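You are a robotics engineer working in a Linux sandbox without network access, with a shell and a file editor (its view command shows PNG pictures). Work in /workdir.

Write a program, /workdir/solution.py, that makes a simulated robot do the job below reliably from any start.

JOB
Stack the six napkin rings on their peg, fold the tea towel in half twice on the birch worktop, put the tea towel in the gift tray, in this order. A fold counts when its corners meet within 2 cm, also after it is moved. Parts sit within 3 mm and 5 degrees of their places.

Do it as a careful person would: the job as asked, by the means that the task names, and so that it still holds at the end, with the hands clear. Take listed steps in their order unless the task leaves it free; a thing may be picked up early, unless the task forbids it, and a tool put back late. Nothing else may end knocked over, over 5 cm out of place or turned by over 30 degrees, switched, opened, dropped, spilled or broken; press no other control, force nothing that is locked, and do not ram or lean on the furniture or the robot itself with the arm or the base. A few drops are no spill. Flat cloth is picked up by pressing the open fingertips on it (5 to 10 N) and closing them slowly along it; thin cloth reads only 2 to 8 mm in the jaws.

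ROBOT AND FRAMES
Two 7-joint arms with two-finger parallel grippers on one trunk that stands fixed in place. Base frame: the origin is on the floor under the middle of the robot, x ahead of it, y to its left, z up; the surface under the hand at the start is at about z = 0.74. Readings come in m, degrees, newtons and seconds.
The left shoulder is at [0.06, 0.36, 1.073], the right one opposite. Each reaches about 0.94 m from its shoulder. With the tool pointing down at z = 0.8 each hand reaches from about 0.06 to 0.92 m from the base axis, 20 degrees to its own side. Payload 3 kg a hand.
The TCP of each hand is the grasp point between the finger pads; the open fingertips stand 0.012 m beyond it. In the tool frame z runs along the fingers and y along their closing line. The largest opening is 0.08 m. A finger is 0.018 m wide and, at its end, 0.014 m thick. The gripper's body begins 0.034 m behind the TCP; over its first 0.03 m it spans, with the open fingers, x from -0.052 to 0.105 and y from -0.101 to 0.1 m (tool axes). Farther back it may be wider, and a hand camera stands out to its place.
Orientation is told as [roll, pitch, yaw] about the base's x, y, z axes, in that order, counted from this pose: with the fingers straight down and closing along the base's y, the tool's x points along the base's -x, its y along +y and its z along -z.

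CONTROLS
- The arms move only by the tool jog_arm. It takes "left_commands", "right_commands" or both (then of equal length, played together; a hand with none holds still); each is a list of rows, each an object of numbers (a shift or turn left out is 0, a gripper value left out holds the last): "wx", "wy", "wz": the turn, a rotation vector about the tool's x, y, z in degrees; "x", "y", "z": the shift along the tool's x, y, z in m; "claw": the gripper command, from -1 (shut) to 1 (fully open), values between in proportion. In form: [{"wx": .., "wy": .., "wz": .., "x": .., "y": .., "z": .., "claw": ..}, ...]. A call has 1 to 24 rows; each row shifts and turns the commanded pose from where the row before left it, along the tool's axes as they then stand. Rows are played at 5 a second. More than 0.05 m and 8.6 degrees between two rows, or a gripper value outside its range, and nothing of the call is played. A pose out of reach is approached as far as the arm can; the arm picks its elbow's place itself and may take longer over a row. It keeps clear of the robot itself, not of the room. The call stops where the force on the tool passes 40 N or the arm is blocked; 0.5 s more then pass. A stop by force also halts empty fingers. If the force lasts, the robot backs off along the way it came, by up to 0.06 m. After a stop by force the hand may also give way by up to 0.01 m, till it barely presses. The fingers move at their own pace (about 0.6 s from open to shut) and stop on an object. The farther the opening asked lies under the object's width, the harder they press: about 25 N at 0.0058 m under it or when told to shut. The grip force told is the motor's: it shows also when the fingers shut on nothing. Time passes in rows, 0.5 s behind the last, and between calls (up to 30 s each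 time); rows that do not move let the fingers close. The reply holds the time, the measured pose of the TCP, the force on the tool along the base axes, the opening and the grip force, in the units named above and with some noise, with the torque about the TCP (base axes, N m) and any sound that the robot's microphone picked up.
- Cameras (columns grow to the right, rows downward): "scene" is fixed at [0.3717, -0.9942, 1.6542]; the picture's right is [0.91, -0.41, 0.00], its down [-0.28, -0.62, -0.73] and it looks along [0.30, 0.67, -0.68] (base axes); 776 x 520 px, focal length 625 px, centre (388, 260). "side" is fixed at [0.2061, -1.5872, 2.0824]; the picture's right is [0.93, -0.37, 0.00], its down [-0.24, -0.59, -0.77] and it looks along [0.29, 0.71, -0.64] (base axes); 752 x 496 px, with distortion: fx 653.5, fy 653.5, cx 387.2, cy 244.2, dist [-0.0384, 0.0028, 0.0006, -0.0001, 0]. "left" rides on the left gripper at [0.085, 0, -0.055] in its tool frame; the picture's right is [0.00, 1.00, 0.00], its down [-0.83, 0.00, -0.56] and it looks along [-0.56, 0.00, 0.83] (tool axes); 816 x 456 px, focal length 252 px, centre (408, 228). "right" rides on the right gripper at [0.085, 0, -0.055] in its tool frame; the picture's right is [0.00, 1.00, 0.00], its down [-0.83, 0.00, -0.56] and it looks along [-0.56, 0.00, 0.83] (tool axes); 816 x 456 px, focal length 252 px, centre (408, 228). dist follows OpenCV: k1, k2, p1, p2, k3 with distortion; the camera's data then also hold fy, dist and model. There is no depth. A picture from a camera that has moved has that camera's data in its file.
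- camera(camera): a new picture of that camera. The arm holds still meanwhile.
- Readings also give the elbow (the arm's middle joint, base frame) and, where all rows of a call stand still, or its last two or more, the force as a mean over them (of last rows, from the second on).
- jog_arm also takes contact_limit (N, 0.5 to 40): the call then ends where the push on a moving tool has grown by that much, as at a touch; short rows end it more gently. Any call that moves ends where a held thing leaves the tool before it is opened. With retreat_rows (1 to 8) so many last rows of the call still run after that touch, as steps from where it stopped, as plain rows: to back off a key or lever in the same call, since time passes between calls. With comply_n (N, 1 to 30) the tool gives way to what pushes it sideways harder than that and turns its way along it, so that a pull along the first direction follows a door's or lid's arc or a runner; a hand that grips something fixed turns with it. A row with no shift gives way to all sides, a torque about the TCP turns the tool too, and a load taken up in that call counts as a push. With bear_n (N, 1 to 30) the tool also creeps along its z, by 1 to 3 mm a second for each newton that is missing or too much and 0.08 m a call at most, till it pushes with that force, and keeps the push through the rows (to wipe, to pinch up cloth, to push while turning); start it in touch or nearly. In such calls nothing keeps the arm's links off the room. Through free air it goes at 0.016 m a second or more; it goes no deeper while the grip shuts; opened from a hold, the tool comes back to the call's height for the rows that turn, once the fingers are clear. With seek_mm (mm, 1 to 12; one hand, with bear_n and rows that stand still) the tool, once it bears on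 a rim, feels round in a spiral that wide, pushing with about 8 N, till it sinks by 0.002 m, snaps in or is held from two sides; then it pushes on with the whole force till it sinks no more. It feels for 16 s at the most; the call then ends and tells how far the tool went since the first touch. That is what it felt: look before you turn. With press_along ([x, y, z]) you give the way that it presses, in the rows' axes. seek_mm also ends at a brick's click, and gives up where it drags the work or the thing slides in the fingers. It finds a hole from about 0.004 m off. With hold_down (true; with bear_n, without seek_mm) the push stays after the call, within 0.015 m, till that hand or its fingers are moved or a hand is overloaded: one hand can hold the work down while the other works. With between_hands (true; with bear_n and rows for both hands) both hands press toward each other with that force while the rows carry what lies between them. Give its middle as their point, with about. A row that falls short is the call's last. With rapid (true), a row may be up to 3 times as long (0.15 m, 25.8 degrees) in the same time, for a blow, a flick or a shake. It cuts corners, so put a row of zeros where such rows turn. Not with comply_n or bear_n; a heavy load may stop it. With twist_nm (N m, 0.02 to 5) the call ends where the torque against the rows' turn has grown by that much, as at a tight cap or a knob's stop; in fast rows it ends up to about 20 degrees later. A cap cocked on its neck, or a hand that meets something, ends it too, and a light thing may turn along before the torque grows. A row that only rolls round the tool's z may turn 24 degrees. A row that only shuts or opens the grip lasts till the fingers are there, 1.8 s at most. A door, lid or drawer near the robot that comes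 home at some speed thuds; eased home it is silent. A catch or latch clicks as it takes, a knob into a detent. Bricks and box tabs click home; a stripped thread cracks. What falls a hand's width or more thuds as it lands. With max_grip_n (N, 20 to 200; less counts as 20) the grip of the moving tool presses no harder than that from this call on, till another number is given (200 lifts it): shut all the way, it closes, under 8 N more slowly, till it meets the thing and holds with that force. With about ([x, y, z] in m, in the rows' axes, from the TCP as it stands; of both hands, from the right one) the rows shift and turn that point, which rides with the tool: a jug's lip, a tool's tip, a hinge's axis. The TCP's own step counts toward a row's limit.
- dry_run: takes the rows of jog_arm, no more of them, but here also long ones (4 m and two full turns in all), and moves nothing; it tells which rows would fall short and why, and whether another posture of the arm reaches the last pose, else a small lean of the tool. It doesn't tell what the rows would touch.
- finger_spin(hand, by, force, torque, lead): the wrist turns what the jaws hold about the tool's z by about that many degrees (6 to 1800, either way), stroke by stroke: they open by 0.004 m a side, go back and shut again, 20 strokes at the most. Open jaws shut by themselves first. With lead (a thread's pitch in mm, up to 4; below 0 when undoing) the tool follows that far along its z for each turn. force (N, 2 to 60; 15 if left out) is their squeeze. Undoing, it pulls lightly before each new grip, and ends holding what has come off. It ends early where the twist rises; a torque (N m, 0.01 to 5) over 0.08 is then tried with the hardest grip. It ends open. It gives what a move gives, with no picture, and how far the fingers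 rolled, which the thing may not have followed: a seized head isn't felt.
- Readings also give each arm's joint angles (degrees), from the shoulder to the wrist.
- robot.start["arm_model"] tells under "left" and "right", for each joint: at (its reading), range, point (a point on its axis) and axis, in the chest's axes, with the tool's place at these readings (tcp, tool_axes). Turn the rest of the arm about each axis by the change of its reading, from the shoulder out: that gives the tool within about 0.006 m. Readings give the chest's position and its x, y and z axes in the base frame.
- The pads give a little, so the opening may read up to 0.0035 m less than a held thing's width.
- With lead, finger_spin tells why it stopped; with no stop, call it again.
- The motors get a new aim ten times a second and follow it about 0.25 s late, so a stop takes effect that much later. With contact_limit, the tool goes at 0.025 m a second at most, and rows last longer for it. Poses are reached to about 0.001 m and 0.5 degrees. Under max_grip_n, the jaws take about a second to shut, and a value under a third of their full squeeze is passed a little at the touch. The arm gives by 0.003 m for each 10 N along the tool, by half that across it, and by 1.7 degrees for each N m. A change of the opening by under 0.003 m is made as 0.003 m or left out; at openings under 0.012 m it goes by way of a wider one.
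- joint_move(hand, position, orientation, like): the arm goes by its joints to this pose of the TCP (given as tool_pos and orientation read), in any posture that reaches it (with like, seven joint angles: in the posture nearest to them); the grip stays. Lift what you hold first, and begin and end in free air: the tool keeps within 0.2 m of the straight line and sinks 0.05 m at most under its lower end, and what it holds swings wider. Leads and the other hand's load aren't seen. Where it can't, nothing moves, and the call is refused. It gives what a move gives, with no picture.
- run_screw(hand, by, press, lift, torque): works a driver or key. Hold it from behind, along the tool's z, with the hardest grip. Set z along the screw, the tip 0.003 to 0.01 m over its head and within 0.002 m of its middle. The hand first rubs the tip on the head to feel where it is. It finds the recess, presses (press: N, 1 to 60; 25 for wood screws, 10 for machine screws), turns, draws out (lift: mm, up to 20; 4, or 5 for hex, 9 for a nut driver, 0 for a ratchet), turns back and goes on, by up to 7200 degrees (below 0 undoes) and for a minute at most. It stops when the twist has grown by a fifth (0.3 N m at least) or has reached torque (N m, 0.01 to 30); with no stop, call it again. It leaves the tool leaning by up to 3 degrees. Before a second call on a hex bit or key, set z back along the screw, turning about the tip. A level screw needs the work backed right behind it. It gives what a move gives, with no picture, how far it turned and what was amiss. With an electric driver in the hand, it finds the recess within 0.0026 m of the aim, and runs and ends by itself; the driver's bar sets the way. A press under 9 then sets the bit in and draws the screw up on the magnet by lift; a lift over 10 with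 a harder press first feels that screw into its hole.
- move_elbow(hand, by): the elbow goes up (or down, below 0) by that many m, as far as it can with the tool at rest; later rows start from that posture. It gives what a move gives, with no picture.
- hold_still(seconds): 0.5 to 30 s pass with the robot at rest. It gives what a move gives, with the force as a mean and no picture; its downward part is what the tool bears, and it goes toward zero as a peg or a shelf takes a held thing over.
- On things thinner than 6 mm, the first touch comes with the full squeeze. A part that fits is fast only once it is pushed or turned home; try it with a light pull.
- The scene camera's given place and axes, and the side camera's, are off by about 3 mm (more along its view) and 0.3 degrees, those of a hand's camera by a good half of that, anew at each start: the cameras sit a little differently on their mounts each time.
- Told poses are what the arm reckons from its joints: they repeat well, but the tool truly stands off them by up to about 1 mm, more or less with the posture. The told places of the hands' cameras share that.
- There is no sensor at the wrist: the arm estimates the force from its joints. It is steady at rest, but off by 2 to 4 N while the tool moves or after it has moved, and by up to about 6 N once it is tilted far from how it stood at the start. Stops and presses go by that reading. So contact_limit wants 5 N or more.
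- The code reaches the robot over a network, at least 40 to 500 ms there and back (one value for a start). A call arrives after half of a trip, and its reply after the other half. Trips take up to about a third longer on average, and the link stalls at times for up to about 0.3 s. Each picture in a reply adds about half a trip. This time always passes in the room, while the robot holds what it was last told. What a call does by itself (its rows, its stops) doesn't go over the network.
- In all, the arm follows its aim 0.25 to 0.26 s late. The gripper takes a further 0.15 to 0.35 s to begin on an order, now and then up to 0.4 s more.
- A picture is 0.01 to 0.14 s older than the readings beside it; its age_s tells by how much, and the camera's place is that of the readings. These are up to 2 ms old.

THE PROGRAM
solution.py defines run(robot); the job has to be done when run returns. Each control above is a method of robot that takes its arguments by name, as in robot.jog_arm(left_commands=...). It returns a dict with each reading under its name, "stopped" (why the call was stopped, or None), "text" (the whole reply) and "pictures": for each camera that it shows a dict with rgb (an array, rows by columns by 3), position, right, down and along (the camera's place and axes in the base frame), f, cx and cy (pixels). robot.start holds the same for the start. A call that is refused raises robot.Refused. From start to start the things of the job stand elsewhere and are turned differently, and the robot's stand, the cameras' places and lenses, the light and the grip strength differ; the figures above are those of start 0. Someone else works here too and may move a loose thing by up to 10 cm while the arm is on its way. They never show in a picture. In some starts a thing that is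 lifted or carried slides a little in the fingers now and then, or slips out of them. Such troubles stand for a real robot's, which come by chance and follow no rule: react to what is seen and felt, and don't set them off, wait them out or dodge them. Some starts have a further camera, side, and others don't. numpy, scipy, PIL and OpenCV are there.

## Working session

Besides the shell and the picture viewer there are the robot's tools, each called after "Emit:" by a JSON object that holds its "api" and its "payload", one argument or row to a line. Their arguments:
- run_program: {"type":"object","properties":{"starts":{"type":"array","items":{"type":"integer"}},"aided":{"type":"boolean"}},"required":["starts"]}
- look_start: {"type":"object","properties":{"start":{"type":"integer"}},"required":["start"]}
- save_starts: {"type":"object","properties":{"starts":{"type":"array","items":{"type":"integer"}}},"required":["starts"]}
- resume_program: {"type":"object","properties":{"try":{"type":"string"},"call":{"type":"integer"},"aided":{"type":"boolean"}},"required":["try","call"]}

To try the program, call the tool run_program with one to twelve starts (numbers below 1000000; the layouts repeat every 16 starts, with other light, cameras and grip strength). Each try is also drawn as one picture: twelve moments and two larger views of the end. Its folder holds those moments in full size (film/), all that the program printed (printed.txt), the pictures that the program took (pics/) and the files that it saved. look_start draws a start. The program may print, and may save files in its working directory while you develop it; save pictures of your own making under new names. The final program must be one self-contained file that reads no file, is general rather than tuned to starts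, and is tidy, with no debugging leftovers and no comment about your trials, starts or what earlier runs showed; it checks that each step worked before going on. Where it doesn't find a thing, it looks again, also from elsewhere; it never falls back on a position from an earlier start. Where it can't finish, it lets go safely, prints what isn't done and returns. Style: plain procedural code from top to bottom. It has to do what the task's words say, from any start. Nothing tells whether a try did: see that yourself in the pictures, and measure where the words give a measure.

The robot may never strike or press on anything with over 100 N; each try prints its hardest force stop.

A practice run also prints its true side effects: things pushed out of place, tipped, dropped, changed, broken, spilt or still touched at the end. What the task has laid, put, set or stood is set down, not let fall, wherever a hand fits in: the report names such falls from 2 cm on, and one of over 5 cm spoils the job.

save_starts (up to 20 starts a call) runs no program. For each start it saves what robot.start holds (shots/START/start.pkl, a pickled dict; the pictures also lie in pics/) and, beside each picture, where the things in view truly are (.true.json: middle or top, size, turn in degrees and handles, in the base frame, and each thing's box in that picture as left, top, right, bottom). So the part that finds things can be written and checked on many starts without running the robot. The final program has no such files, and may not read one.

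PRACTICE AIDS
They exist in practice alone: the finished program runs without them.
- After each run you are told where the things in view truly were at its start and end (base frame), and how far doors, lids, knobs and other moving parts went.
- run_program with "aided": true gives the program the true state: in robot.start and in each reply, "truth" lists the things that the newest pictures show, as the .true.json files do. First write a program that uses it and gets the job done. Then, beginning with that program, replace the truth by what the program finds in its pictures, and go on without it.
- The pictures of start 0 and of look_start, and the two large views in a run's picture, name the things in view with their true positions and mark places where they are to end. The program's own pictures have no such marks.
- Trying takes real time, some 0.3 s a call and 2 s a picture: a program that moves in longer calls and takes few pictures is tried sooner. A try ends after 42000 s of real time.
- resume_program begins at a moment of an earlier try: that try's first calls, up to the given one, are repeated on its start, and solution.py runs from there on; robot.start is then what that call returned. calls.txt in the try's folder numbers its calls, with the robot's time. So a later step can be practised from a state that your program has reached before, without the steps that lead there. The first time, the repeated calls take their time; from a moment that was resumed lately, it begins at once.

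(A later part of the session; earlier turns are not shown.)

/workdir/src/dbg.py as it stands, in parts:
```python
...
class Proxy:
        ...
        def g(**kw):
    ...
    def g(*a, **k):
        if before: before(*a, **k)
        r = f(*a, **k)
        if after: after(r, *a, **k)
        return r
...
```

```bash
cd /workdir; cat > tools/stages.py <<'EOF'
import re,glob,sys,numpy as np
rows=[]
for d in sorted(sum([glob.glob('/workdir/runs/%s_*'%r) for r in sys.argv[1:]],[])):
    t=open(d+'/dbg.txt').read(); o={}
    for tag in ('free','gripped','in','smoothed','end'):
        m=re.findall(r'REL %s long (\[.*?\]) side (\[.*?\]) max (\d+)'%tag,t)
        if m: o[tag]=(np.array(eval(m[-1][0])),np.array(eval(m[-1][1])),int(m[-1][2]))
    if len(o)<5: continue
    pk=re.findall(r'packet \[(-?\d+), (-?\d+)\] yaw (-?[\d.]+) miss (\d+)',t); tr=re.findall(r'tray \[(-?\d+), (-?\d+)\] (-?[\d.]+) \[',t)[-1]
    W=re.findall(r'\] W ([\d.]+)',t)[-1]; g=re.findall(r'grip True ([\d.]+)',t)
    f=lambda k:'%3d %3d %3d'%(o[k][0][0]-o[k][0][1],o[k][0][3]-o[k][0][2],(o[k][0][2]+o[k][0][3]-o[k][0][0]-o[k][0][1])/2)
    h=lambda k:'%3d %3d'%(o[k][1][0]-o[k][1][1],o[k][1][3]-o[k][1][2])
    print(d[-4:],'LONG',' |'.join(f(k) for k in ('free','gripped','in','smoothed')),' SIDE',' |'.join(h(k) for k in ('free','gripped','in','smoothed')),' g',g[-1] if g else '','W',W,'yaw',round(float(pk[0][2])-float(tr[2])),round(float(pk[1][2])-float(tr[2])),'end',o['end'][2])
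    rows.append([[o[k][0][0]-o[k][0][1],o[k][0][3]-o[k][0][2],(o[k][0][2]+o[k][0][3]-o[k][0][0]-o[k][0][1])/2,o[k][1][0]-o[k][1][1],o[k][1][3]-o[k][1][2]] for k in ('free','gripped','in','smoothed')])
R=np.array(rows); np.set_printoptions(precision=1,suppress=True)
print('mean',R.mean(0)); print('step sd',np.diff(R,axis=1).std(0))
EOF
python3 tools/stages.py 052 053 059
```

```text
1440 LONG   2   1   9 |  7   2  11 |  2   0  12 |  0  -1  12  SIDE  -2  -2 | 14   1 | 19   5 | 10   0  g 7.6 W 6.9 yaw -1 -5 end 16
1441 LONG  -2   1  10 | -1   3  11 |  0   2  10 |  3   2  10  SIDE   5   5 |  9   7 | 12   8 |  5   5  g 8.7 W 7.8 yaw 0 7 end 14
1443 LONG  -1   1  11 |  3   1  13 |  5   1  13 |  4   0  12  SIDE   0   0 |  9   2 | 14   3 |  6   2  g 6.6 W 5.9 yaw -1 -1 end 15
1444 LONG  -1   1  10 | -2   0  10 |  0  -2  10 |  0  -2  10  SIDE   3   3 | 12   8 | 12   8 | 10   7  g 5.6 W 5.3 yaw 0 9 end 16
1445 LONG   3   2  10 |  4   2  10 |  0   1   8 |  0   1   8  SIDE   1   2 | 11   5 | 22   9 | 17  10  g 8.3 W 7.4 yaw -1 3 end 17
1446 LONG  -2   0  10 |  1   1  11 | -1   0   9 |  0   0  10  SIDE  -3  -4 |  3  -3 |  6  -3 |  4  -4  g 6.7 W 6.7 yaw 2 3 end 13
1447 LONG   1   1  10 | -2   2  10 | -8   0   8 | -5   1   9  SIDE   0  -2 | 15  -1 | 28   5 | 18   4  g 7.4 W 6.3 yaw -1 -1 end 19
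1448 LONG  -2   2  11 |  0   3  11 | -3   0   9 | -5  -1   9  SIDE   1   1 |  8   3 | 16   6 | 13   6  g 7.6 W 6.9 yaw -1 2 end 20
1451 LONG   4   0   8 |  2  -1   8 | -1  -3   7 |  0  -2   8  SIDE   0  -4 | 15   1 | 19   7 | 15   6  g 7.1 W 6.8 yaw -1 4 end 16
1454 LONG   1   2   9 | -1   0   9 |  0   0  10 |  2   2  10  SIDE   1   3 |  9  10 |  8  10 |  3   8  g 7.1 W 6.5 yaw -1 9 end 12
1455 LONG  -1   1  10 |  1   2  11 | -4  -2  10 | -7  -1   9  SIDE   2   2 | 10   4 | 17   8 | 16   8  g 8.3 W 7.4 yaw -1 -1 end 19
1456 LONG  -3   0  10 | -1   1  11 | -1   0  11 | -1   0  11  SIDE   2  -4 |  9  -3 | 20   5 | 18   3  g 8.6 W 8.4 yaw 2 1 end 20
1457 LONG   1   3  10 |  3   3  11 |  0  -1  11 |  3   3  11  SIDE  -2  -2 |  3  -1 | 16   4 |  6   0  g 7.7 W 7.0 yaw 1 6 end 14
1458 LONG   0   1   9 | -4   1   7 | -8  -2   8 | -5  -2   7  SIDE  -4  -6 | 13   4 | 24   9 | 18   8  g 4.8 W 4.8 yaw -1 6 end 19
1461 LONG   2   1   8 |  4   2  10 |  2   1   7 |  2   1   8  SIDE  -4  -3 |  3  -1 |  7  -2 |  6  -1  g 5.7 W 5.7 yaw 0 6 end 11
1463 LONG   1   2  10 | -3   1   9 | -3   2   7 | -3   3   7  SIDE  15  14 | 28  14 | 34  14 | 19   5  g 6.0 W 5.8 yaw 0 -3 end 21
1464 LONG  -2   0  11 |  0   2  12 | -2   0  10 | -2   2  10  SIDE  -2  -5 |  4  -4 |  8  -3 |  5  -3  g 5.6 W 5.6 yaw 0 2 end 14
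1465 LONG   1   1  10 |  2   1  11 | -4   0  10 | -2   0  12  SIDE  -3  -4 |  0  -4 | 14  -3 |  3  -4  g 8.7 W 8.3 yaw 3 3 end 19
1466 LONG   0   3  10 |  1   3  11 |  2   2   8 |  2   4   8  SIDE  -7 -11 |  0  -8 |  6  -7 |  5  -9  g 9.0 W 5.9 yaw 0 6 end 14
1467 LONG   0   1   9 | -2  -2  10 | -4  -3   9 | -2  -3   9  SIDE   1   4 | 15  12 | 22  14 | 20  15  g 7.6 W 6.8 yaw -1 5 end 26
1468 LONG   2   1   9 |  5   2  10 |  8   1  12 |  7   1  13  SIDE  -2  -1 |  4  -1 | 14  -1 | 13   0  g 8.3 W 7.2 yaw 0 -1 end 20
1469 LONG   3   2   9 |  2   2  10 | -2   1   8 | -2   0   8  SIDE  -5  -8 |  2  -6 | 10  -6 | 10  -6  g 7.8 W 7.2 yaw 0 5 end 14
1471 LONG  -1   2  11 |  2   3  10 | -1   2   8 |  1   1   9  SIDE  -7  -5 |  1  -4 |  6  -3 |  3  -4  g 7.2 W 6.8 yaw -1 2 end 11
1472 LONG   1   1   9 |  4   2  10 |  1   0   7 |  1   0   8  SIDE   0   1 |  5   3 |  9   7 |  7   6  g 6.6 W 5.6 yaw 0 10 end 12
1474 LONG   1   1   9 |  4   2  10 |  5   1  11 |  6   3  10  SIDE  -6  -9 | -3  -8 | -1  -7 | -2  -7  g 8.5 W 7.1 yaw 3 -2 end 16
1475 LONG   1   2  10 |  4   3  12 | -7   1  13 | -7   2  13  SIDE   0  -3 |  4  -1 | 26   8 |  9   6  g 7.2 W 6.7 yaw 2 -8 end 19
1476 LONG  -2   1  10 |  3   1  13 | -2  -2  10 | -3  -1  11  SIDE  -4  -4 |  6  -2 | 16   6 |  8   5  g 8.7 W 7.8 yaw 2 3 end 13
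1478 LONG  -3   1  12 |  0   2  12 |  7   2  14 |  9   3  15  SIDE   6   3 | 10   4 |  9   7 |  5   5  g 7.8 W 7.3 yaw -1 5 end 21
1479 LONG   0  -1   7 |  4   1   8 |  4   3  10 |  4   4  10  SIDE -10 -17 | -6 -16 | -5 -16 |-13 -22  g 10.1 W 9.3 yaw 2 -2 end 31
1481 LONG   1   2  10 |  2   2  12 |  1   1  11 |  2   1  10  SIDE   5   2 |  8   3 | 16   4 | 13   2  g 8.7 W 7.5 yaw -1 -3 end 14
1482 LONG   1   0   9 |  4   1  10 |  2   1   8 |  1   0   7  SIDE  -1   2 |  6   2 | 13   7 | 10   6  g 7.4 W 7.0 yaw 0 0 end 9
1483 LONG   0   2  11 |  1   3  11 | -8  -3   8 |-10  -3   8  SIDE  -1   0 |  2   1 | 19   9 | 16   8  g 8.1 W 7.5 yaw -2 5 end 15
1484 LONG   0   2  10 |  3   3  11 |  7   1  13 |  7   1  13  SIDE   1  -4 |  7   1 | 11   5 |  1  -1  g 8.6 W 7.7 yaw 1 7 end 18
1485 LONG  -2   2  11 |  3   3  13 |  2   2  12 |  2   1  11  SIDE  -6  -7 | -5  -7 | -3  -6 | -8  -8  g 11.5 W 10.0 yaw -4 7 end 21
1486 LONG   0   1   9 | -2   2  10 |-11  -1  11 | -9   1  11  SIDE   3   2 | 11   3 | 28   4 | 18   3  g 8.0 W 7.0 yaw 0 0 end 15
mean [[ 0.1  1.2 10.  -0.7 -1.7]
 [ 1.5  1.7 10.7  6.9  0.5]
 [-0.6  0.2 10.  14.1  3.3]
 [-0.2  0.6 10.1  8.8  1.7]]
step sd [[2.5 1.1 1.  4.  2.3]
 [3.7 1.5 1.5 5.3 2.7]
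 [1.5 1.1 0.7 4.1 2.1]]
```

```bash
cd /workdir; ls; wc -l src/*; cat build.sh; cat src/g_towel.py
```

```text
build.sh
exp
old
pics
runs
shots
solution.py
src
start0
tools
view
  102 src/a_head.py
  253 src/b_vision.py
  180 src/c_flat.py
  153 src/d_motion.py
  124 src/dbg.py
  249 src/e_rings.py
  149 src/f_cloth.py
  269 src/g_towel.py
   36 src/z_run.py
 1515 total
#!/bin/sh
cd /workdir
cat src/[a-z]_*.py > solution.py
if [ "$1" != final ]; then cat src/dbg.py >> solution.py; fi
if [ -n "$2" ]; then cat $2 >> solution.py; fi
python3 -c "import ast;ast.parse(open('solution.py').read())"; wc -l solution.py
# ---------------------------------------------------------------- freeing the towel

def survey_worktop(cell):
    """Find the wall, the peg, its board and the tray; returns the towel."""
    views = look_down(cell, np.array([0.5, 0.14]))
    for place in ((0.6, 0.14), (0.7, 0.14), (0.58, 0.02)):
        views += look_down(cell, np.array(place))
        wall = worktop_edge(views[::2], 1)
        cell['peg'] = find_peg(views[-4::2], *RING_AREA, cell['stacked']) or cell['peg']
        cell['board'] = cell['peg'] and find_board(views, cell['peg'][0])
        if wall and cell['board'] is not None:
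            break
    else:
        raise GiveUp('the peg on its board by the wall was not found')
    cell['wall'] = wall
    towel = find_cloth(views, cell['board'], TOWEL_SIZE, 0.0)
    see_tray(cell)
    return see_cloth(cell, towel['centre'] if towel else np.array(place), TOWEL_SIZE, 0.025)


def lift_peg(cell):
    """Raise the empty peg a few millimetres; returns the pose at which it was gripped, or None."""
    for _ in range(3):
        travel(cell, {'left': [at_height(over_peg(cell), LOOK_HEIGHT), over_peg(cell)]}, width=0.08)
        if not check_peg(cell, look(cell, 'left')):
            continue
        foot, axis = cell['peg']
        grasp = pose(foot + (PEG_HEIGHT - 0.024) * axis)
        travel(cell, {'left': [backed_off(grasp, 0.045)]}, width=0.06)
        if move(cell, {'left': [grasp]}, step=0.01, contact_limit=8):
            set_opening(cell, ['left'], 0.0)
            if abs(opening(cell, 'left') - 2 * SHAFT_RADIUS) < 0.005:
                move(cell, {'left': [backed_off(grasp, 0.005)]}, step=0.003)
                return grasp
        set_opening(cell, ['left'], 0.06)
        rise(cell, ['left'], TRAVEL_HEIGHT)
    raise GiveUp('the peg cannot be lifted off the towel')


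def set_peg_down(cell, grasp):
    move(cell, {'left': [backed_off(grasp, -0.002)]}, step=0.002, contact_limit=6)
    set_opening(cell, ['left'], 0.06)
    rise(cell, ['left'], TRAVEL_HEIGHT)


def under_peg(cell, towel):
    return inside(cell['peg'][0], rectangle_corners(towel['centre'], towel['yaw'], TOWEL_SIZE), FOOT_RADIUS + 0.012)


def free_towel(cell, towel):
    """Draw the towel lengthwise off the board, lifting the peg meanwhile if it stands on the towel."""
    for _ in range(4):
        tray_edge, board_edge = free_stretch(cell)
        frame = turn2(towel['yaw'])
        right_edge = rectangle_corners(towel['centre'], towel['yaw'], TOWEL_SIZE)[:, 1].min()
        distance = min(towel['centre'][1] - (tray_edge + board_edge) / 2, right_edge - tray_edge - 0.01) / frame[1, 1]
        if distance < 0.02:
            return towel
        grasp = lift_peg(cell) if under_peg(cell, towel) and not cell['stacked'] else None
        start, end = ({'right': pose(with_height(towel['centre'] + frame @ [0, -0.19 - more], TOP), towel['yaw'] + 90)}
                      for more in (0.0, distance))
        drawn = slide(cell, towel, start, end)
        if grasp is not None:
            set_peg_down(cell, grasp)
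        towel = see_cloth(cell, towel['centre'] - drawn * distance * frame[:, 1], TOWEL_SIZE, 0.025)
    raise GiveUp('the towel cannot be drawn off the board')


# ---------------------------------------------------------------- folding the towel

def work_line(cell):
    """The x along which the towel is folded: as near as the worktop's edge allows, so that both hands reach it."""
    return max(cell['near edge'] + 0.188, 0.535)


def square_towel(cell, towel):
    """Draw the towel by its near edge to where both hands reach all of it, turning it square; returns it as seen there."""
    for _ in range(4):
        goal = np.array([work_line(cell), np.clip(np.mean(free_stretch(cell)), *(towel['centre'][1] + [-0.03, 0.03]))])
        if np.abs(towel['centre'] - goal).max() < 0.025 and abs(towel['yaw']) < 5:
            return towel if towel['miss'] < 0.005 else see_cloth(cell, towel['centre'], TOWEL_SIZE, 0.005)
        left_now = (towel['centre'] + turn2(towel['yaw']) @ [-0.14, 0])[1]
        left = np.clip(cell['peg'][0][1] - 0.15 - max(left_now, goal[1]), 0.09, 0.16)
        starts, ends = (abreast(with_height(centre + turn2(yaw) @ [-0.14, (left - 0.16) / 2], TOP), (left + 0.16) / 2, yaw, (0.0, 0.0))
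                        for centre, yaw in ((towel['centre'], towel['yaw']), (goal, 0.0)))
        towel = see_cloth(cell, goal if slide(cell, towel, starts, ends) else towel['centre'], TOWEL_SIZE, 0.01)
    raise GiveUp('the towel cannot be laid square for folding')


def first_fold(cell, near):
    """Lift the towel by its middle line, so that its halves hang together, and lay it down again toward the right.

    The hands lean as the hems land, which keeps the upper half from coming out longer. Returns where the towel lies.
    """
    half_gap, yaws = 0.138, (90.0, 90.0)
    for _ in range(3):
        towel = square_towel(cell, free_towel(cell, see_cloth(cell, near, TOWEL_SIZE, 0.025)))
        near, angle = towel['centre'] + turn2(towel['yaw']) @ [0, -0.001], towel['yaw'] - 90
        if take_pleat(cell, towel, abreast(with_height(near, TOP), half_gap, angle, yaws), 0.04, 7):
            break
    else:
        raise GiveUp('the towel cannot be picked up for the first fold')
    x, y = work_line(cell), min(free_stretch(cell)[1], cell['peg'][0][1] - 0.09, 0.21)
    lean, high = 45.0, TOP + 0.255
    lay = [(x, y - onward, TOP + height, -90, leaning, leaning) for onward, height, leaning in
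           ((0.0, 0.24, lean), (0.095, 0.205, lean), (0.205, 0.12, 20), (0.265, 0.05, 0), (0.28, 0.027, 0))]
    carry(cell, [(*near, TOP + 0.014, angle, 0, 0), (*near, high, angle, 0, 0)], half_gap, yaws, 0.018)
    carry(cell, [(*near, high, angle, 0, 0), (x, y, high, -90, lean, lean), lay[0]], half_gap, yaws, 0.012)
    cell['now'] = cell['robot'].hold_still(seconds=1.5)
    carry(cell, lay, half_gap, yaws, 0.018)
    release_crease(cell, 0.02, (0.0, -0.03, 0.0))
    return np.array([x, y - 0.185])


def crease_spots(towel):
    """Where the left and the right hand take the once folded towel: midway between its ends, close to its sides."""
    far, close = towel['corners'][2:]
    frame = turn2(np.degrees(np.arctan2(*(far - close)[::-1])))
    middle = (far + close) / 2 - frame[:, 1] * HALF_SIZE[1] / 2
    offsets = (towel['outline'] - middle) @ frame
    right, left = edges_at(offsets, 1, 0.0, 0.03) + [0.026, -0.03]
    return [middle + frame @ [edges_at(offsets, 0, side, 0.012).mean() - short, side]
            for side, short in ((left, 0.005), (right, 0.0))]


def second_fold(cell, near):
    """The same across the first fold, laid down away from the robot. Returns where the towel lies.

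    The hand at the first crease leans, which keeps the upper half from landing askew.
    """
    yaws = (-90.0, 90.0)
    for _ in range(3):
        towel = see_cloth(cell, near, HALF_SIZE, 0.012)
        if towel['miss'] > 0.03:
            raise GiveUp('the halves of the towel do not meet after the first fold')
        left, right = crease_spots(towel)
        near, half_gap = (left + right) / 2, np.linalg.norm(left - right) / 2
        angle = np.degrees(np.arctan2(*(left - right)[::-1])) - 90
        if take_pleat(cell, towel, abreast(with_height(near, TOP), half_gap, angle, yaws), 0.08, 10):
            break
    else:
        raise GiveUp('the towel cannot be picked up for the second fold')
    x, y, lean = work_line(cell) - 0.125, near[1], -50.0
    lay = [(x + onward, y, TOP + height, 0, 0, leaning) for onward, height, leaning in
           ((0.0, 0.185, lean), (0.12, 0.14, lean), (0.23, 0.06, 0), (0.27, 0.025, 0))]
    carry(cell, [(*near, TOP + 0.014, angle, 0, 0), (*near, TOP + 0.185, angle, 0, 0), lay[0]], half_gap, yaws, 0.014)
    cell['now'] = cell['robot'].hold_still(seconds=1.0)
    carry(cell, lay, half_gap, yaws, 0.016)
    release_crease(cell, 0.035, (0.035, 0.0, 0.005))
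    return np.array([x + 0.2, y])


# ---------------------------------------------------------------- putting the towel in the tray

def see_packet(cell, near, heading):
    """The folded towel as the right hand sees it; its yaw points from its hems to its last crease."""
    rise(cell, ['right'], TRAVEL_HEIGHT)
    for shift in ((-0.09, 0.0), (-0.12, 0.05), (-0.05, -0.06)):
        travel(cell, {'right': [pose((*(near + shift), LOOK_HEIGHT - 0.03))]}, width=0.08)
        views = [look(cell, 'right')]
        packet = find_cloth(views, cell['board'], PACKET_SIZE, heading)
        if packet and np.linalg.norm(packet['centre'] - near) < 0.08:
            return dict(packet, view=views[0])
        near = packet['centre'] if packet else near
    raise GiveUp('the folded towel was not found')


def slide_packet(cell, packet, centre, yaw, ahead=0.0):
    """Slide the folded towel to a place, pressing it that far left of its middle; returns it as seen afterwards."""
    start, end = ({'right': pose(with_height(middle + turn2(angle) @ [0, ahead], TOP), angle + 90 * bool(ahead))}
                  for middle, angle in ((packet['centre'], packet['yaw']), (centre, yaw)))
    if slide(cell, packet, start, end):
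        return see_packet(cell, centre, yaw)
    return see_packet(cell, packet['centre'], packet['yaw'])


def lift_over_wall(cell, packet):
    """Draw the folded towel into the tray by a pleat along its first crease; returns it as seen afterwards.

    The finger nearer the hems stays put while the pleat is gathered, and pushes them back as it is smoothed out,
    which keeps the layers from shifting.
    """
    frame = turn2(packet['yaw'])
    crease = edges_at((packet['outline'] - packet['centre']) @ frame, 1, 0.0, 0.03)[0]
    spot = pose(with_height(packet['centre'] + frame @ [0, crease + 0.058], TOP), packet['yaw'])
    if not take_pleat(cell, packet, {'right': spot}, 0.08, 12, 1):
        return see_packet(cell, packet['centre'], packet['yaw'])
    centre, yaw = cell['tray']
    across = (spot[:2] - centre) @ turn2(yaw)[:, 0]
    path = [pose(with_height(centre + turn2(yaw) @ [across, along], TOP + height), yaw)
            for along, height in ((0.15, 0.085), (-0.061, 0.085), (-0.091, 0.05))]
    if draw(cell, {'right': [at_height(hand_pose(cell, 'right'), TOP + 0.06), *path]}, step=0.012):
        press(cell, {'right': path[-1]}, 8)
        smooth_out(cell, ['right'], 0.08, 8, -1)
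    return see_packet(cell, hand_pose(cell, 'right')[:2] + [0, 0.055], yaw)


def in_tray_axes(cell, points):
    centre, yaw = cell['tray']
    return (points - centre) @ turn2(yaw)


def hems_at_corners(cell, packet):
    """In the tray's axes, beside the towel's four corners: its near side, its uppermost hem and its outermost hem.

    The uppermost hem is told by its stripes.
    """
    centre, yaw = cell['tray']
    outline = in_tray_axes(cell, packet['outline'])
    middle = in_tray_axes(cell, packet['centre'])
    near = middle[0] + edges_at(outline - middle, 0, outline[:, 1].max() - middle[1] - 0.055, 0.015)[0]
    outermost = middle[1] + edges_at(outline - middle, 1, near + 0.025 - middle[0], 0.01)[1]
    strip = plane_grid((near + 0.015, outermost - 0.075), (near + 0.055, outermost - 0.01), 0.001, 0.0)[..., :2]
    red = from_above([packet['view']], with_height(centre + strip @ turn2(yaw).T, TOP + 0.01), lambda view: view['red'], 0.0)
    stripes = strip[0, ndimage.gaussian_filter1d(np.median(red, axis=0), 7).argmax(), 1]
    return near, stripes + STRIPE_INSET, outermost


def stroke_left(cell, packet, spot, distance, **touch):
    """Stroke the towel in the tray toward the left wall, from a spot in the tray's axes; returns it as seen afterwards."""
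    centre, yaw = cell['tray']
    start, end = ({'right': pose(with_height(centre + turn2(yaw) @ [spot[0], spot[1] + more], TOP), yaw + 90)}
                  for more in (0.0, distance))
    slide(cell, packet, start, end, **touch)
    return see_packet(cell, packet['centre'], yaw)


def lies_in_tray(cell, packet):
    """Whether all of the towel is seen within the tray's rim, allowing for the height of its crease."""
    return (np.abs(in_tray_axes(cell, packet['outline'])) < TRAY_INSIDE + [0.008, 0.014]).all()


def put_in_tray(cell, packet):
    """Slide the folded towel square before the tray's left wall and take it over; returns it as seen inside."""
    travel(cell, {'left': [pose((0.55, 0.3, LOOK_HEIGHT))]})
    for _ in range(9):
        see_tray(cell)
        centre, yaw = cell['tray']
        before = centre + turn2(yaw) @ [0, 0.29]
        across, along = in_tray_axes(cell, packet['centre'])
        hems = in_tray_axes(cell, packet['outline'])[:, 1].max()
        if along > TRAY_INSIDE[1]:
            if np.linalg.norm(packet['centre'] - before) > 0.02 or abs(packet['yaw'] - yaw) > 4:
                packet = slide_packet(cell, packet, before, yaw, 0.07 * (along < 0.215))
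            else:
                packet = lift_over_wall(cell, packet)
        elif hems < TRAY_INSIDE[1] - 0.012:
            packet = stroke_left(cell, packet, (across, hems - 0.055), TRAY_INSIDE[1] - 0.003 - hems)
        elif lies_in_tray(cell, packet):
            return packet
        else:
            packet = slide_packet(cell, packet, centre, yaw, -0.07 * (along > 0.035))
    raise GiveUp('the towel cannot be brought wholly inside the tray')


def even_hems(cell, packet):
    """Stroke the upper layers at the corners up to the tray's wall, which stops the lower ones where they stick out."""
    near, uppermost, outermost = hems_at_corners(cell, packet)
    for _ in range(2):
        if outermost - uppermost < 0.008:
            break
        packet = stroke_left(cell, packet, (near + 0.035, uppermost - 0.024), TRAY_INSIDE[1] + 0.002 - uppermost,
                             width=0.0, force=2.5, step=0.005)
        see_tray(cell)
        near, uppermost, outermost = hems_at_corners(cell, packet)
    if abs(outermost - uppermost) > 0.018 or not lies_in_tray(cell, packet):
        raise GiveUp('the towel does not lie in the tray with its corners together')
```

```bash
cd /workdir; cat src/z_run.py; cat src/a_head.py; cat src/dbg.py; cat tools/sum.sh
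```

```text
# ---------------------------------------------------------------- the job

def let_go(cell):
    """Set down whatever the hands hold, open them and draw them up."""
    holding = [hand for hand in HANDS if 0.001 < opening(cell, hand) < 0.05 and cell['now'][hand + '_grip_force'] > 5]
    if holding:
        move(cell, {hand: [at_height(hand_pose(cell, hand), TOP + 0.022)] for hand in holding}, contact_limit=6)
        set_opening(cell, holding, 0.06)
    for hand in HANDS:
        now = hand_pose(cell, hand)
        move(cell, {hand: [at_height(now, max(now[2], TRAVEL_HEIGHT))]}, step=0.02)


def run(robot):
    cell = {'robot': robot, 'now': robot.start, 'mount': {'left': [], 'right': []},
            'wall': np.inf, 'near edge': None, 'board': None, 'tray': None, 'peg': None, 'stacked': 0, 'rings': [], 'missed': []}
    to_do = ['stacking the rings', 'folding the towel', 'putting the towel in the tray']
    try:
        travel(cell, {'right': [pose((0.5, -0.2, LOOK_HEIGHT))]})
        free_towel(cell, survey_worktop(cell))

        travel(cell, {'right': [pose((0.48, -0.35, LOOK_HEIGHT))]})
        stack_rings(cell)
        to_do.pop(0)

        towel = survey_worktop(cell)
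        packet = see_cloth(cell, second_fold(cell, first_fold(cell, towel['centre'])), PACKET_SIZE, 0.025)
        if packet['miss'] > 0.04:
            raise GiveUp('the corners of the towel do not meet after the second fold')
        to_do.pop(0)

        even_hems(cell, put_in_tray(cell, packet))
        print('Done: the rings are on the peg and the folded towel lies in the tray.')
    except (GiveUp, robot.Refused) as trouble:
        let_go(cell)
        print('Not done: %s, because %s.' % (', '.join(to_do), trouble))
"""Stack six napkin rings on their peg, fold the tea towel in half twice, lay it in the gift tray.

Lengths are in metres, angles in degrees, places in the robot's base frame.
"""
import itertools

import cv2
import numpy as np
from scipy import ndimage
from scipy.spatial.transform import Rotation

# ---------------------------------------------------------------- the things and the robot

TOP = 0.74                      # height of the worktop
BOARD_TOP = TOP + 0.009
RING_COUNT = 6
RING_RADIUS, RING_HEIGHT = 0.023, 0.018
PEG_HEIGHT, FOOT_RADIUS, FOOT_HEIGHT, SHAFT_RADIUS = 0.139, 0.038, 0.016, 0.0167
TOWEL_SIZE = np.array([0.336, 0.46])
STRIPE_INSET = 0.029            # from a hem to the middle of its stripes
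BOARD_SIZE = np.array([0.32, 0.16])
TRAY_SIZE = np.array([0.30, 0.25])
TRAY_HEIGHT = 0.025
TRAY_INSIDE = TRAY_SIZE / 2 - 0.004      # from the tray's middle to its walls

# Turned bodies as circles: radius, height, and +1 on the outside or -1 in the bore.
RING = np.array([[0.0225, -0.009, 1], [0.0228, 0.0, 1], [0.0225, 0.009, 1],
                 [0.0182, -0.009, -1], [0.0182, 0.009, -1]])
PEG = np.array([[FOOT_RADIUS, 0.0, 1], [FOOT_RADIUS, FOOT_HEIGHT - 0.002, 1]]
               + [[SHAFT_RADIUS, h, 1] for h in np.linspace(0.024, 0.120, 17)]
               + [[0.0160, 0.126, 1], [0.0140, 0.132, 1], [0.0110, 0.136, 1], [0.0060, 0.1385, 1]])

UP = np.array([0.0, 0.0, 1.0])
FINGERS_DOWN = np.diag([-1.0, 1.0, -1.0])
TIP, PALM = 0.012, 0.034        # fingertips beyond the TCP, gripper body behind it
PALM_ROW = 425                  # below this row a hand camera sees its own palm
PAD_PIXELS = 1300               # how far from the picture's middle a pad is seen, per metre of opening
PAD_SEEN = np.array([0.04355, 0.0369, 0.0915])      # middle of an open pad in its camera's axes

# The hand as boxes in its own axes (low corner, high corner): body, camera.
HAND_BOXES = np.array([[[-0.052, -0.101, -0.3], [0.036, 0.101, -PALM]],
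                       [[0.0, -0.032, -0.3], [0.105, 0.032, -PALM]]])


class GiveUp(Exception):
    """The job cannot be finished."""


# ---------------------------------------------------------------- geometry

def unit(vector):
    return vector / np.linalg.norm(vector, axis=-1, keepdims=True)


def turn2(angle):
    c, s = np.cos(np.radians(angle)), np.sin(np.radians(angle))
    return np.array([[c, -s], [s, c]])


def swing(source, target):
    """The shortest turn that takes one direction into another."""
    normal = np.cross(source, target)
    angle = np.arctan2(np.linalg.norm(normal), source @ target)
    return Rotation.from_rotvec(normal / max(np.linalg.norm(normal), 1e-12) * angle).as_matrix()


def angle_between(a, b):
    return np.degrees(np.arccos(np.clip(a @ b, -1.0, 1.0)))


def with_height(points, z):
    points = np.asarray(points, float)[..., :2]
    return np.concatenate([points, np.full(points.shape[:-1] + (1,), z)], axis=-1)


def pose(place, yaw=0.0, lean=(0.0, 0.0)):
    """A hand's pose as six numbers: the TCP, the yaw, and how far its top leans toward x and y."""
    return np.array([*place, yaw, *lean], float)


def axes_of(hand_pose):
    yaw, lean_x, lean_y = hand_pose[3:]
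    turn = Rotation.from_rotvec([-lean_y, lean_x, 0], degrees=True) * Rotation.from_euler('z', yaw, degrees=True)
    return turn.as_matrix() @ FINGERS_DOWN


def pose_of(place, axes):
    lean = swing(UP, -axes[:, 2])
    upright = lean.T @ axes @ FINGERS_DOWN
    about = Rotation.from_matrix(lean).as_rotvec(degrees=True)
    return pose(place, np.degrees(np.arctan2(upright[1, 0], upright[0, 0])), (about[1], -about[0]))


def backed_off(hand_pose, distance):
    """The pose drawn back along the fingers."""
    return np.concatenate([hand_pose[:3] - distance * axes_of(hand_pose)[:, 2], hand_pose[3:]])


def at_height(hand_pose, z):
    return np.concatenate([hand_pose[:2], [z], hand_pose[3:]])




# ======== debug layer (development only)
import pickle, time, traceback
DBG = {'log': [], 'truth': None, 'n': 0}
np.set_printoptions(suppress=True, precision=4, linewidth=200)
ARM_MODEL = {'left': {'at': [3.51, -34.53, 2.92, 143.18, 1.75, 71.34, 5.39], 'range': [[-164.0, 164.0], [-99.0, 99.0], [-164.0, 164.0], [6.0, 174.0], [-164.0, 164.0], [-33.0, 179.0], [-209.0, 119.0]], 'point': [[0.06, 0.36, 0.0], [0.06, 0.36, 0.0], [-0.1188, 0.371, 0.2603], [-0.0513, 0.3626, 0.307], [0.3369, 0.3237, 0.2622], [0.3369, 0.3237, 0.2622], [0.4245, 0.3154, 0.1552]], 'axis': [[0.0, 0.0, -1.0], [0.0613, 0.9981, 0.0], [0.5658, -0.0347, -0.8238], [0.1031, 0.9943, 0.0289], [-0.9432, 0.0885, 0.3202], [0.0934, 0.9956, -0.0001], [0.0003, 0.0001, 1.0]], 'slides': [False, False, False, False, False, False, False], 'tcp': [0.4245, 0.3154, 0.0552], 'tool_axes': [[-1.0, -0.0005, 0.0003], [-0.0005, 1.0, -0.0001], [-0.0003, -0.0001, -1.0]]}}
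class Proxy:
    def __init__(self, robot):
        self.r = robot; self.start = dict(robot.start); self.Refused = robot.Refused
        if 'arm_model' not in self.start: self.start['arm_model'] = ARM_MODEL; self.start.setdefault('chest position', [0, 0, 1.073])
        DBG['truth'] = robot.start.get('truth'); DBG['last'] = robot.start
    def __getattr__(self, name):
        f = getattr(self.r, name)
        def g(**kw):
            r = f(**kw); DBG['n'] += 1
            if r.get('truth'): DBG['truth'] = r['truth']
            if 'left_tool_pos' in r: DBG['last'] = r
            DBG['log'].append((DBG['n'], name, {k: v for k, v in kw.items() if 'commands' not in k}, {k: v for k, v in r.items() if k not in ('pictures',)}))
            if r.get('stopped'): say('STOP', name, {k: v for k, v in kw.items() if 'commands' not in k}, r['stopped'], r.get('left_tool_pos'), r.get('left_force'), r.get('right_tool_pos'), r.get('right_force'))
            if name in ('joint_move', 'move_elbow'): say(name, r['left_joint angles'], r['left_elbow'])
            if 'leant' in r.get('text', ''): say('LEANT', [l for l in r['text'].splitlines() if 'leant' in l])
            if 'sound' in r.get('text', ''): say('SOUND', [l for l in r['text'].splitlines() if 'sound' in l])
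            return r
        return g
def say(*a):
    with open('dbg.txt', 'a') as f: print('[%d t=%.0f]' % (DBG['n'], DBG['last']['t']), *a, file=f)
def truth(name): return [t for t in (DBG['truth'] or []) if t['name'] == name]
def wrap(name, after=None, before=None):
    f = globals().get(name)
    if f is None: return
    def g(*a, **k):
        if before: before(*a, **k)
        r = f(*a, **k)
        if after: after(r, *a, **k)
        return r
    globals()[name] = g
def mm(v): return np.round(np.asarray(v) * 1000, 1).tolist()
def ring_txt(ring):
    T = truth('napkin ring'); s = '%s tilt %.0f q%.2f' % (np.round(ring[0], 3), angle_between(ring[1], UP), ring[2] if len(ring) > 2 else 0)
    if T:
        t = min(T, key=lambda t: np.linalg.norm(ring[0] - t['centre'])); s += ' err %s true tilt %s' % (mm(ring[0] - t['centre']), t['tilt'])
    return s
def peg_txt(peg):
    if peg is None: return 'None'
    T = truth('wooden peg'); s = '%s tilt %.1f' % (np.round(peg[0], 4), angle_between(peg[1], UP))
    if T: s += ' err %s true tilt %s' % (mm(peg[0] + peg[1] * .0695 - T[0]['centre']), T[0]['tilt'])
    return s
def _survey(r, cell):
    say('survey', len(cell['ring views']), 'views; edges', cell['near edge'], cell['wall'], 'stacked', cell['stacked'], 'peg', peg_txt(cell['peg']), 'mount', [mm(e) for e in cell['mount']['left'][-2:]])
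    for g in cell['rings']: say('    ', ring_txt(g))
wrap('survey_rings', _survey)
wrap('choose_grasp', lambda r, cell, ring, like=None: say('grasp', ring_txt(ring), '->', np.round(r, 3), np.round(foresee(cell, [entry_for(r), r]), 3)))
wrap('pick_ring', lambda r, cell, ring: say('picked', None if r is None else (mm(r[0]), np.round(r[1], 2)), 'w', opening(cell, 'left'), 'elbow', cell['now']['left_elbow']))
def _inhand(r, cell, held):
    now = hand_pose(cell, 'left'); A = axes_of(now)
    say('in hand', None if r[1] is None else (mm(r[1][0]), np.round(r[1][1], 2), ring_txt((now[:3] + A @ r[1][0], A @ r[1][1]))))
wrap('look_in_hand', _inhand)
wrap('fit_peg', lambda r, views, foot, axis, stacked, reach: DBG.__setitem__('pegq', r[2]) or (reach < .0025 and say('   low peg', peg_txt(r), 'q%.2f' % r[2])))
wrap('check_peg', lambda r, cell, view: say('peg', r, peg_txt(cell['peg']), 'q%.2f' % DBG['pegq']))
wrap('count_stacked', lambda r, view, peg: say('count', r))
def tw_txt():
    t = truth('tea towel')
    if not t: return 'no truth'
    t = t[0]; C = np.array(t['own_corners']); D = [round(1000*np.linalg.norm(C[i]-C[j])) for i, j in ((0,1),(2,3),(0,3),(1,2),(0,2),(1,3))]
    return '%s top %s d %s' % (np.round(C*1000).astype(int).tolist(), t['top_z'], D)
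import os
START = int(os.getcwd().split('start')[-1].split('_')[0]) if 'start' in os.getcwd() else 0
def aided(): return DBG['truth'] is not None
def snap(cell, cam='scene'): cell['robot'].camera(camera=cam)
def true_corners(cell, cam='scene'):
    if not aided(): return None
    if cam: snap(cell, cam)
    t = truth('tea towel')
    return np.array(t[0]['own_corners']) if t else None
def ints(v): return np.round(np.asarray(v) * 1000).astype(int).tolist()
def stage(cell, tag):
    C = true_corners(cell)
    if C is None: return say(tag, 'w', mm([opening(cell, h) for h in HANDS]))
    L, R = hand_pose(cell, 'left')[:3], hand_pose(cell, 'right')[:3]; u = unit((L - R)[:2]); v = np.array([u[1], -u[0]])
    say(tag, 'across', ints((C[:, :2] - L[:2]) @ v), 'along', ints((C[:, :2] - L[:2]) @ u), 'z', ints(C[:, 2] - .74), 'w', mm([opening(cell, h) for h in HANDS]))
def rel(cell, tag, heading, cam='scene'):
    C = true_corners(cell, cam)
    if C is None: return
    q = (C[:, :2] - C[:, :2].mean(0)) @ turn2(heading)
    say('REL', tag, 'long', ints(-q[:, 0]), 'side', ints(q[:, 1]), 'max', round(1000 * max(np.linalg.norm(a - b) for a in C for b in C)), 'top', round(truth('tea towel')[0]['top_z'] * 1000 - 740))
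def cloth_txt(r): return '%s yaw %.1f miss %.0f' % (ints(r['centre']), r['yaw'], 1000 * r['miss'])
wrap('see_cloth', lambda r, cell, near, size, *a: say('see', ints(size), cloth_txt(r), ints(r['corners']), 'true', tw_txt()))
wrap('see_packet', lambda r, cell, near, heading: say('packet', cloth_txt(r), 'near', ints(near), round(heading)))
wrap('see_tray', lambda r, cell: say('tray', ints(cell['tray'][0]), cell['tray'][1], [(t['top'], t['yaw']) for t in truth('gift tray') if 'top' in t]))
wrap('survey_worktop', lambda r, cell: say('worktop board', ints(cell['board'].mean(0)), 'peg', peg_txt(cell['peg'])))
wrap('bare_share', lambda r, views, corners: say('bare %.3f' % r))
wrap('lift_peg', lambda r, cell: say('peg lifted', opening(cell, 'left'), cell['now']['left_force']))
wrap('press', lambda r, cell, places, force: r or say('PRESS failed', [hand_pose(cell, h) for h in places]))
wrap('move', lambda r, cell, paths, **k: r or say('SHORT', {h: np.round(p[-1] - hand_pose(cell, h), 3).tolist() for h, p in paths.items()}, k, cell['now']['left_joint angles']))
def _pinch(r, cell, hands, force, drift):
    if len(hands) == 2:
        stage(cell, 'pinch%d' % (1 + (force > 8)))
        if force > 8 and aided(): snap(cell, 'left')
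    else: say('grip', r, mm(opening(cell, 'right'))); rel(cell, 'gripped', cell['tray'][1], 'right')
wrap('pinch', _pinch)
def _fold1(r, cell, near):
    C = true_corners(cell)
    if C is not None: say('PAIR c0-c3', ints(C[0, :2] - C[3, :2]), 'c1-c2', ints(C[1, :2] - C[2, :2]))
wrap('first_fold', _fold1)
wrap('second_fold', lambda r, cell, near: rel(cell, 'free', 0))
def in_tray(cell, tag, cam=None):
    rel(cell, tag, cell['tray'][1], cam); C = true_corners(cell, None); T = truth('gift tray')
    if C is not None and T: say('IN', tag, 'y', ints((C[:, :2] - T[0].get('top', T[0].get('centre'))[:2]) @ turn2(T[0]['yaw'] + 90)[:, 1]), 'z', ints(C[:, 2] - TOP), 'tray', ints(T[0].get('top', T[0].get('centre'))[:2]), T[0]['yaw'])
wrap('even_hems', lambda r, cell, packet: in_tray(cell, 'end'))
wrap('slide_packet', None, lambda cell, packet, centre, yaw, ahead: say('SLIDE', ints(centre - packet['centre']), round(yaw - packet['yaw']), ahead))
wrap('lift_over_wall', lambda r, cell, packet: say('OUT', ints(np.abs((r['outline'] - cell['tray'][0]) @ turn2(cell['tray'][1])).max(0))), lambda cell, packet: in_tray(cell, 'before'))
wrap('hems_at_corners', lambda r, cell, packet: (say('HEMS', ints(r), ints(in_tray_axes(cell, packet['outline']).min(0)), ints(in_tray_axes(cell, packet['outline']).max(0))), in_tray(cell, 'hems')))
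wrap('stroke_left', None, lambda cell, packet, spot, distance, **k: say('STROKE', ints(spot), ints(distance), len(k)))
wrap('smooth_out', lambda r, cell, hands, *a: len(hands) == 1 and in_tray(cell, 'smoothed', 'right'), lambda cell, hands, *a: len(hands) == 1 and (say('W', mm(opening(cell, 'right'))), in_tray(cell, 'in', 'right')))

_run = run
def run(robot):
    t0 = time.time(); DBG['last'] = robot.start
    try: _run(Proxy(robot))
    except Exception:
        say(traceback.format_exc()); print("crashed")
    finally:
        say('end, real time', time.time() - t0); pickle.dump(DBG['log'], open('log.pkl', 'wb'))
#!/bin/sh
for d in /workdir/runs/$1_*; do printf "%s: " ${d##*_start}; grep -E "${2:-REL (free|gripped|end)|STOP.*(left the|passed|blocked)|\] W |Error|SLIDE|STROKE|HEMS|REL hems|OUT|IN end|PRESS}" $d/dbg.txt | sed -E 's/^\[[0-9]+ t=[0-9]+\] +//; s/,//g; s/REL //; s/ top.*//; s/long //; s/side //; s/STOP jog_arm .*hand\):/STOP/; s/ tray \[.*//' | cut -c1-52 | tr '\n' '|'; echo; done
```

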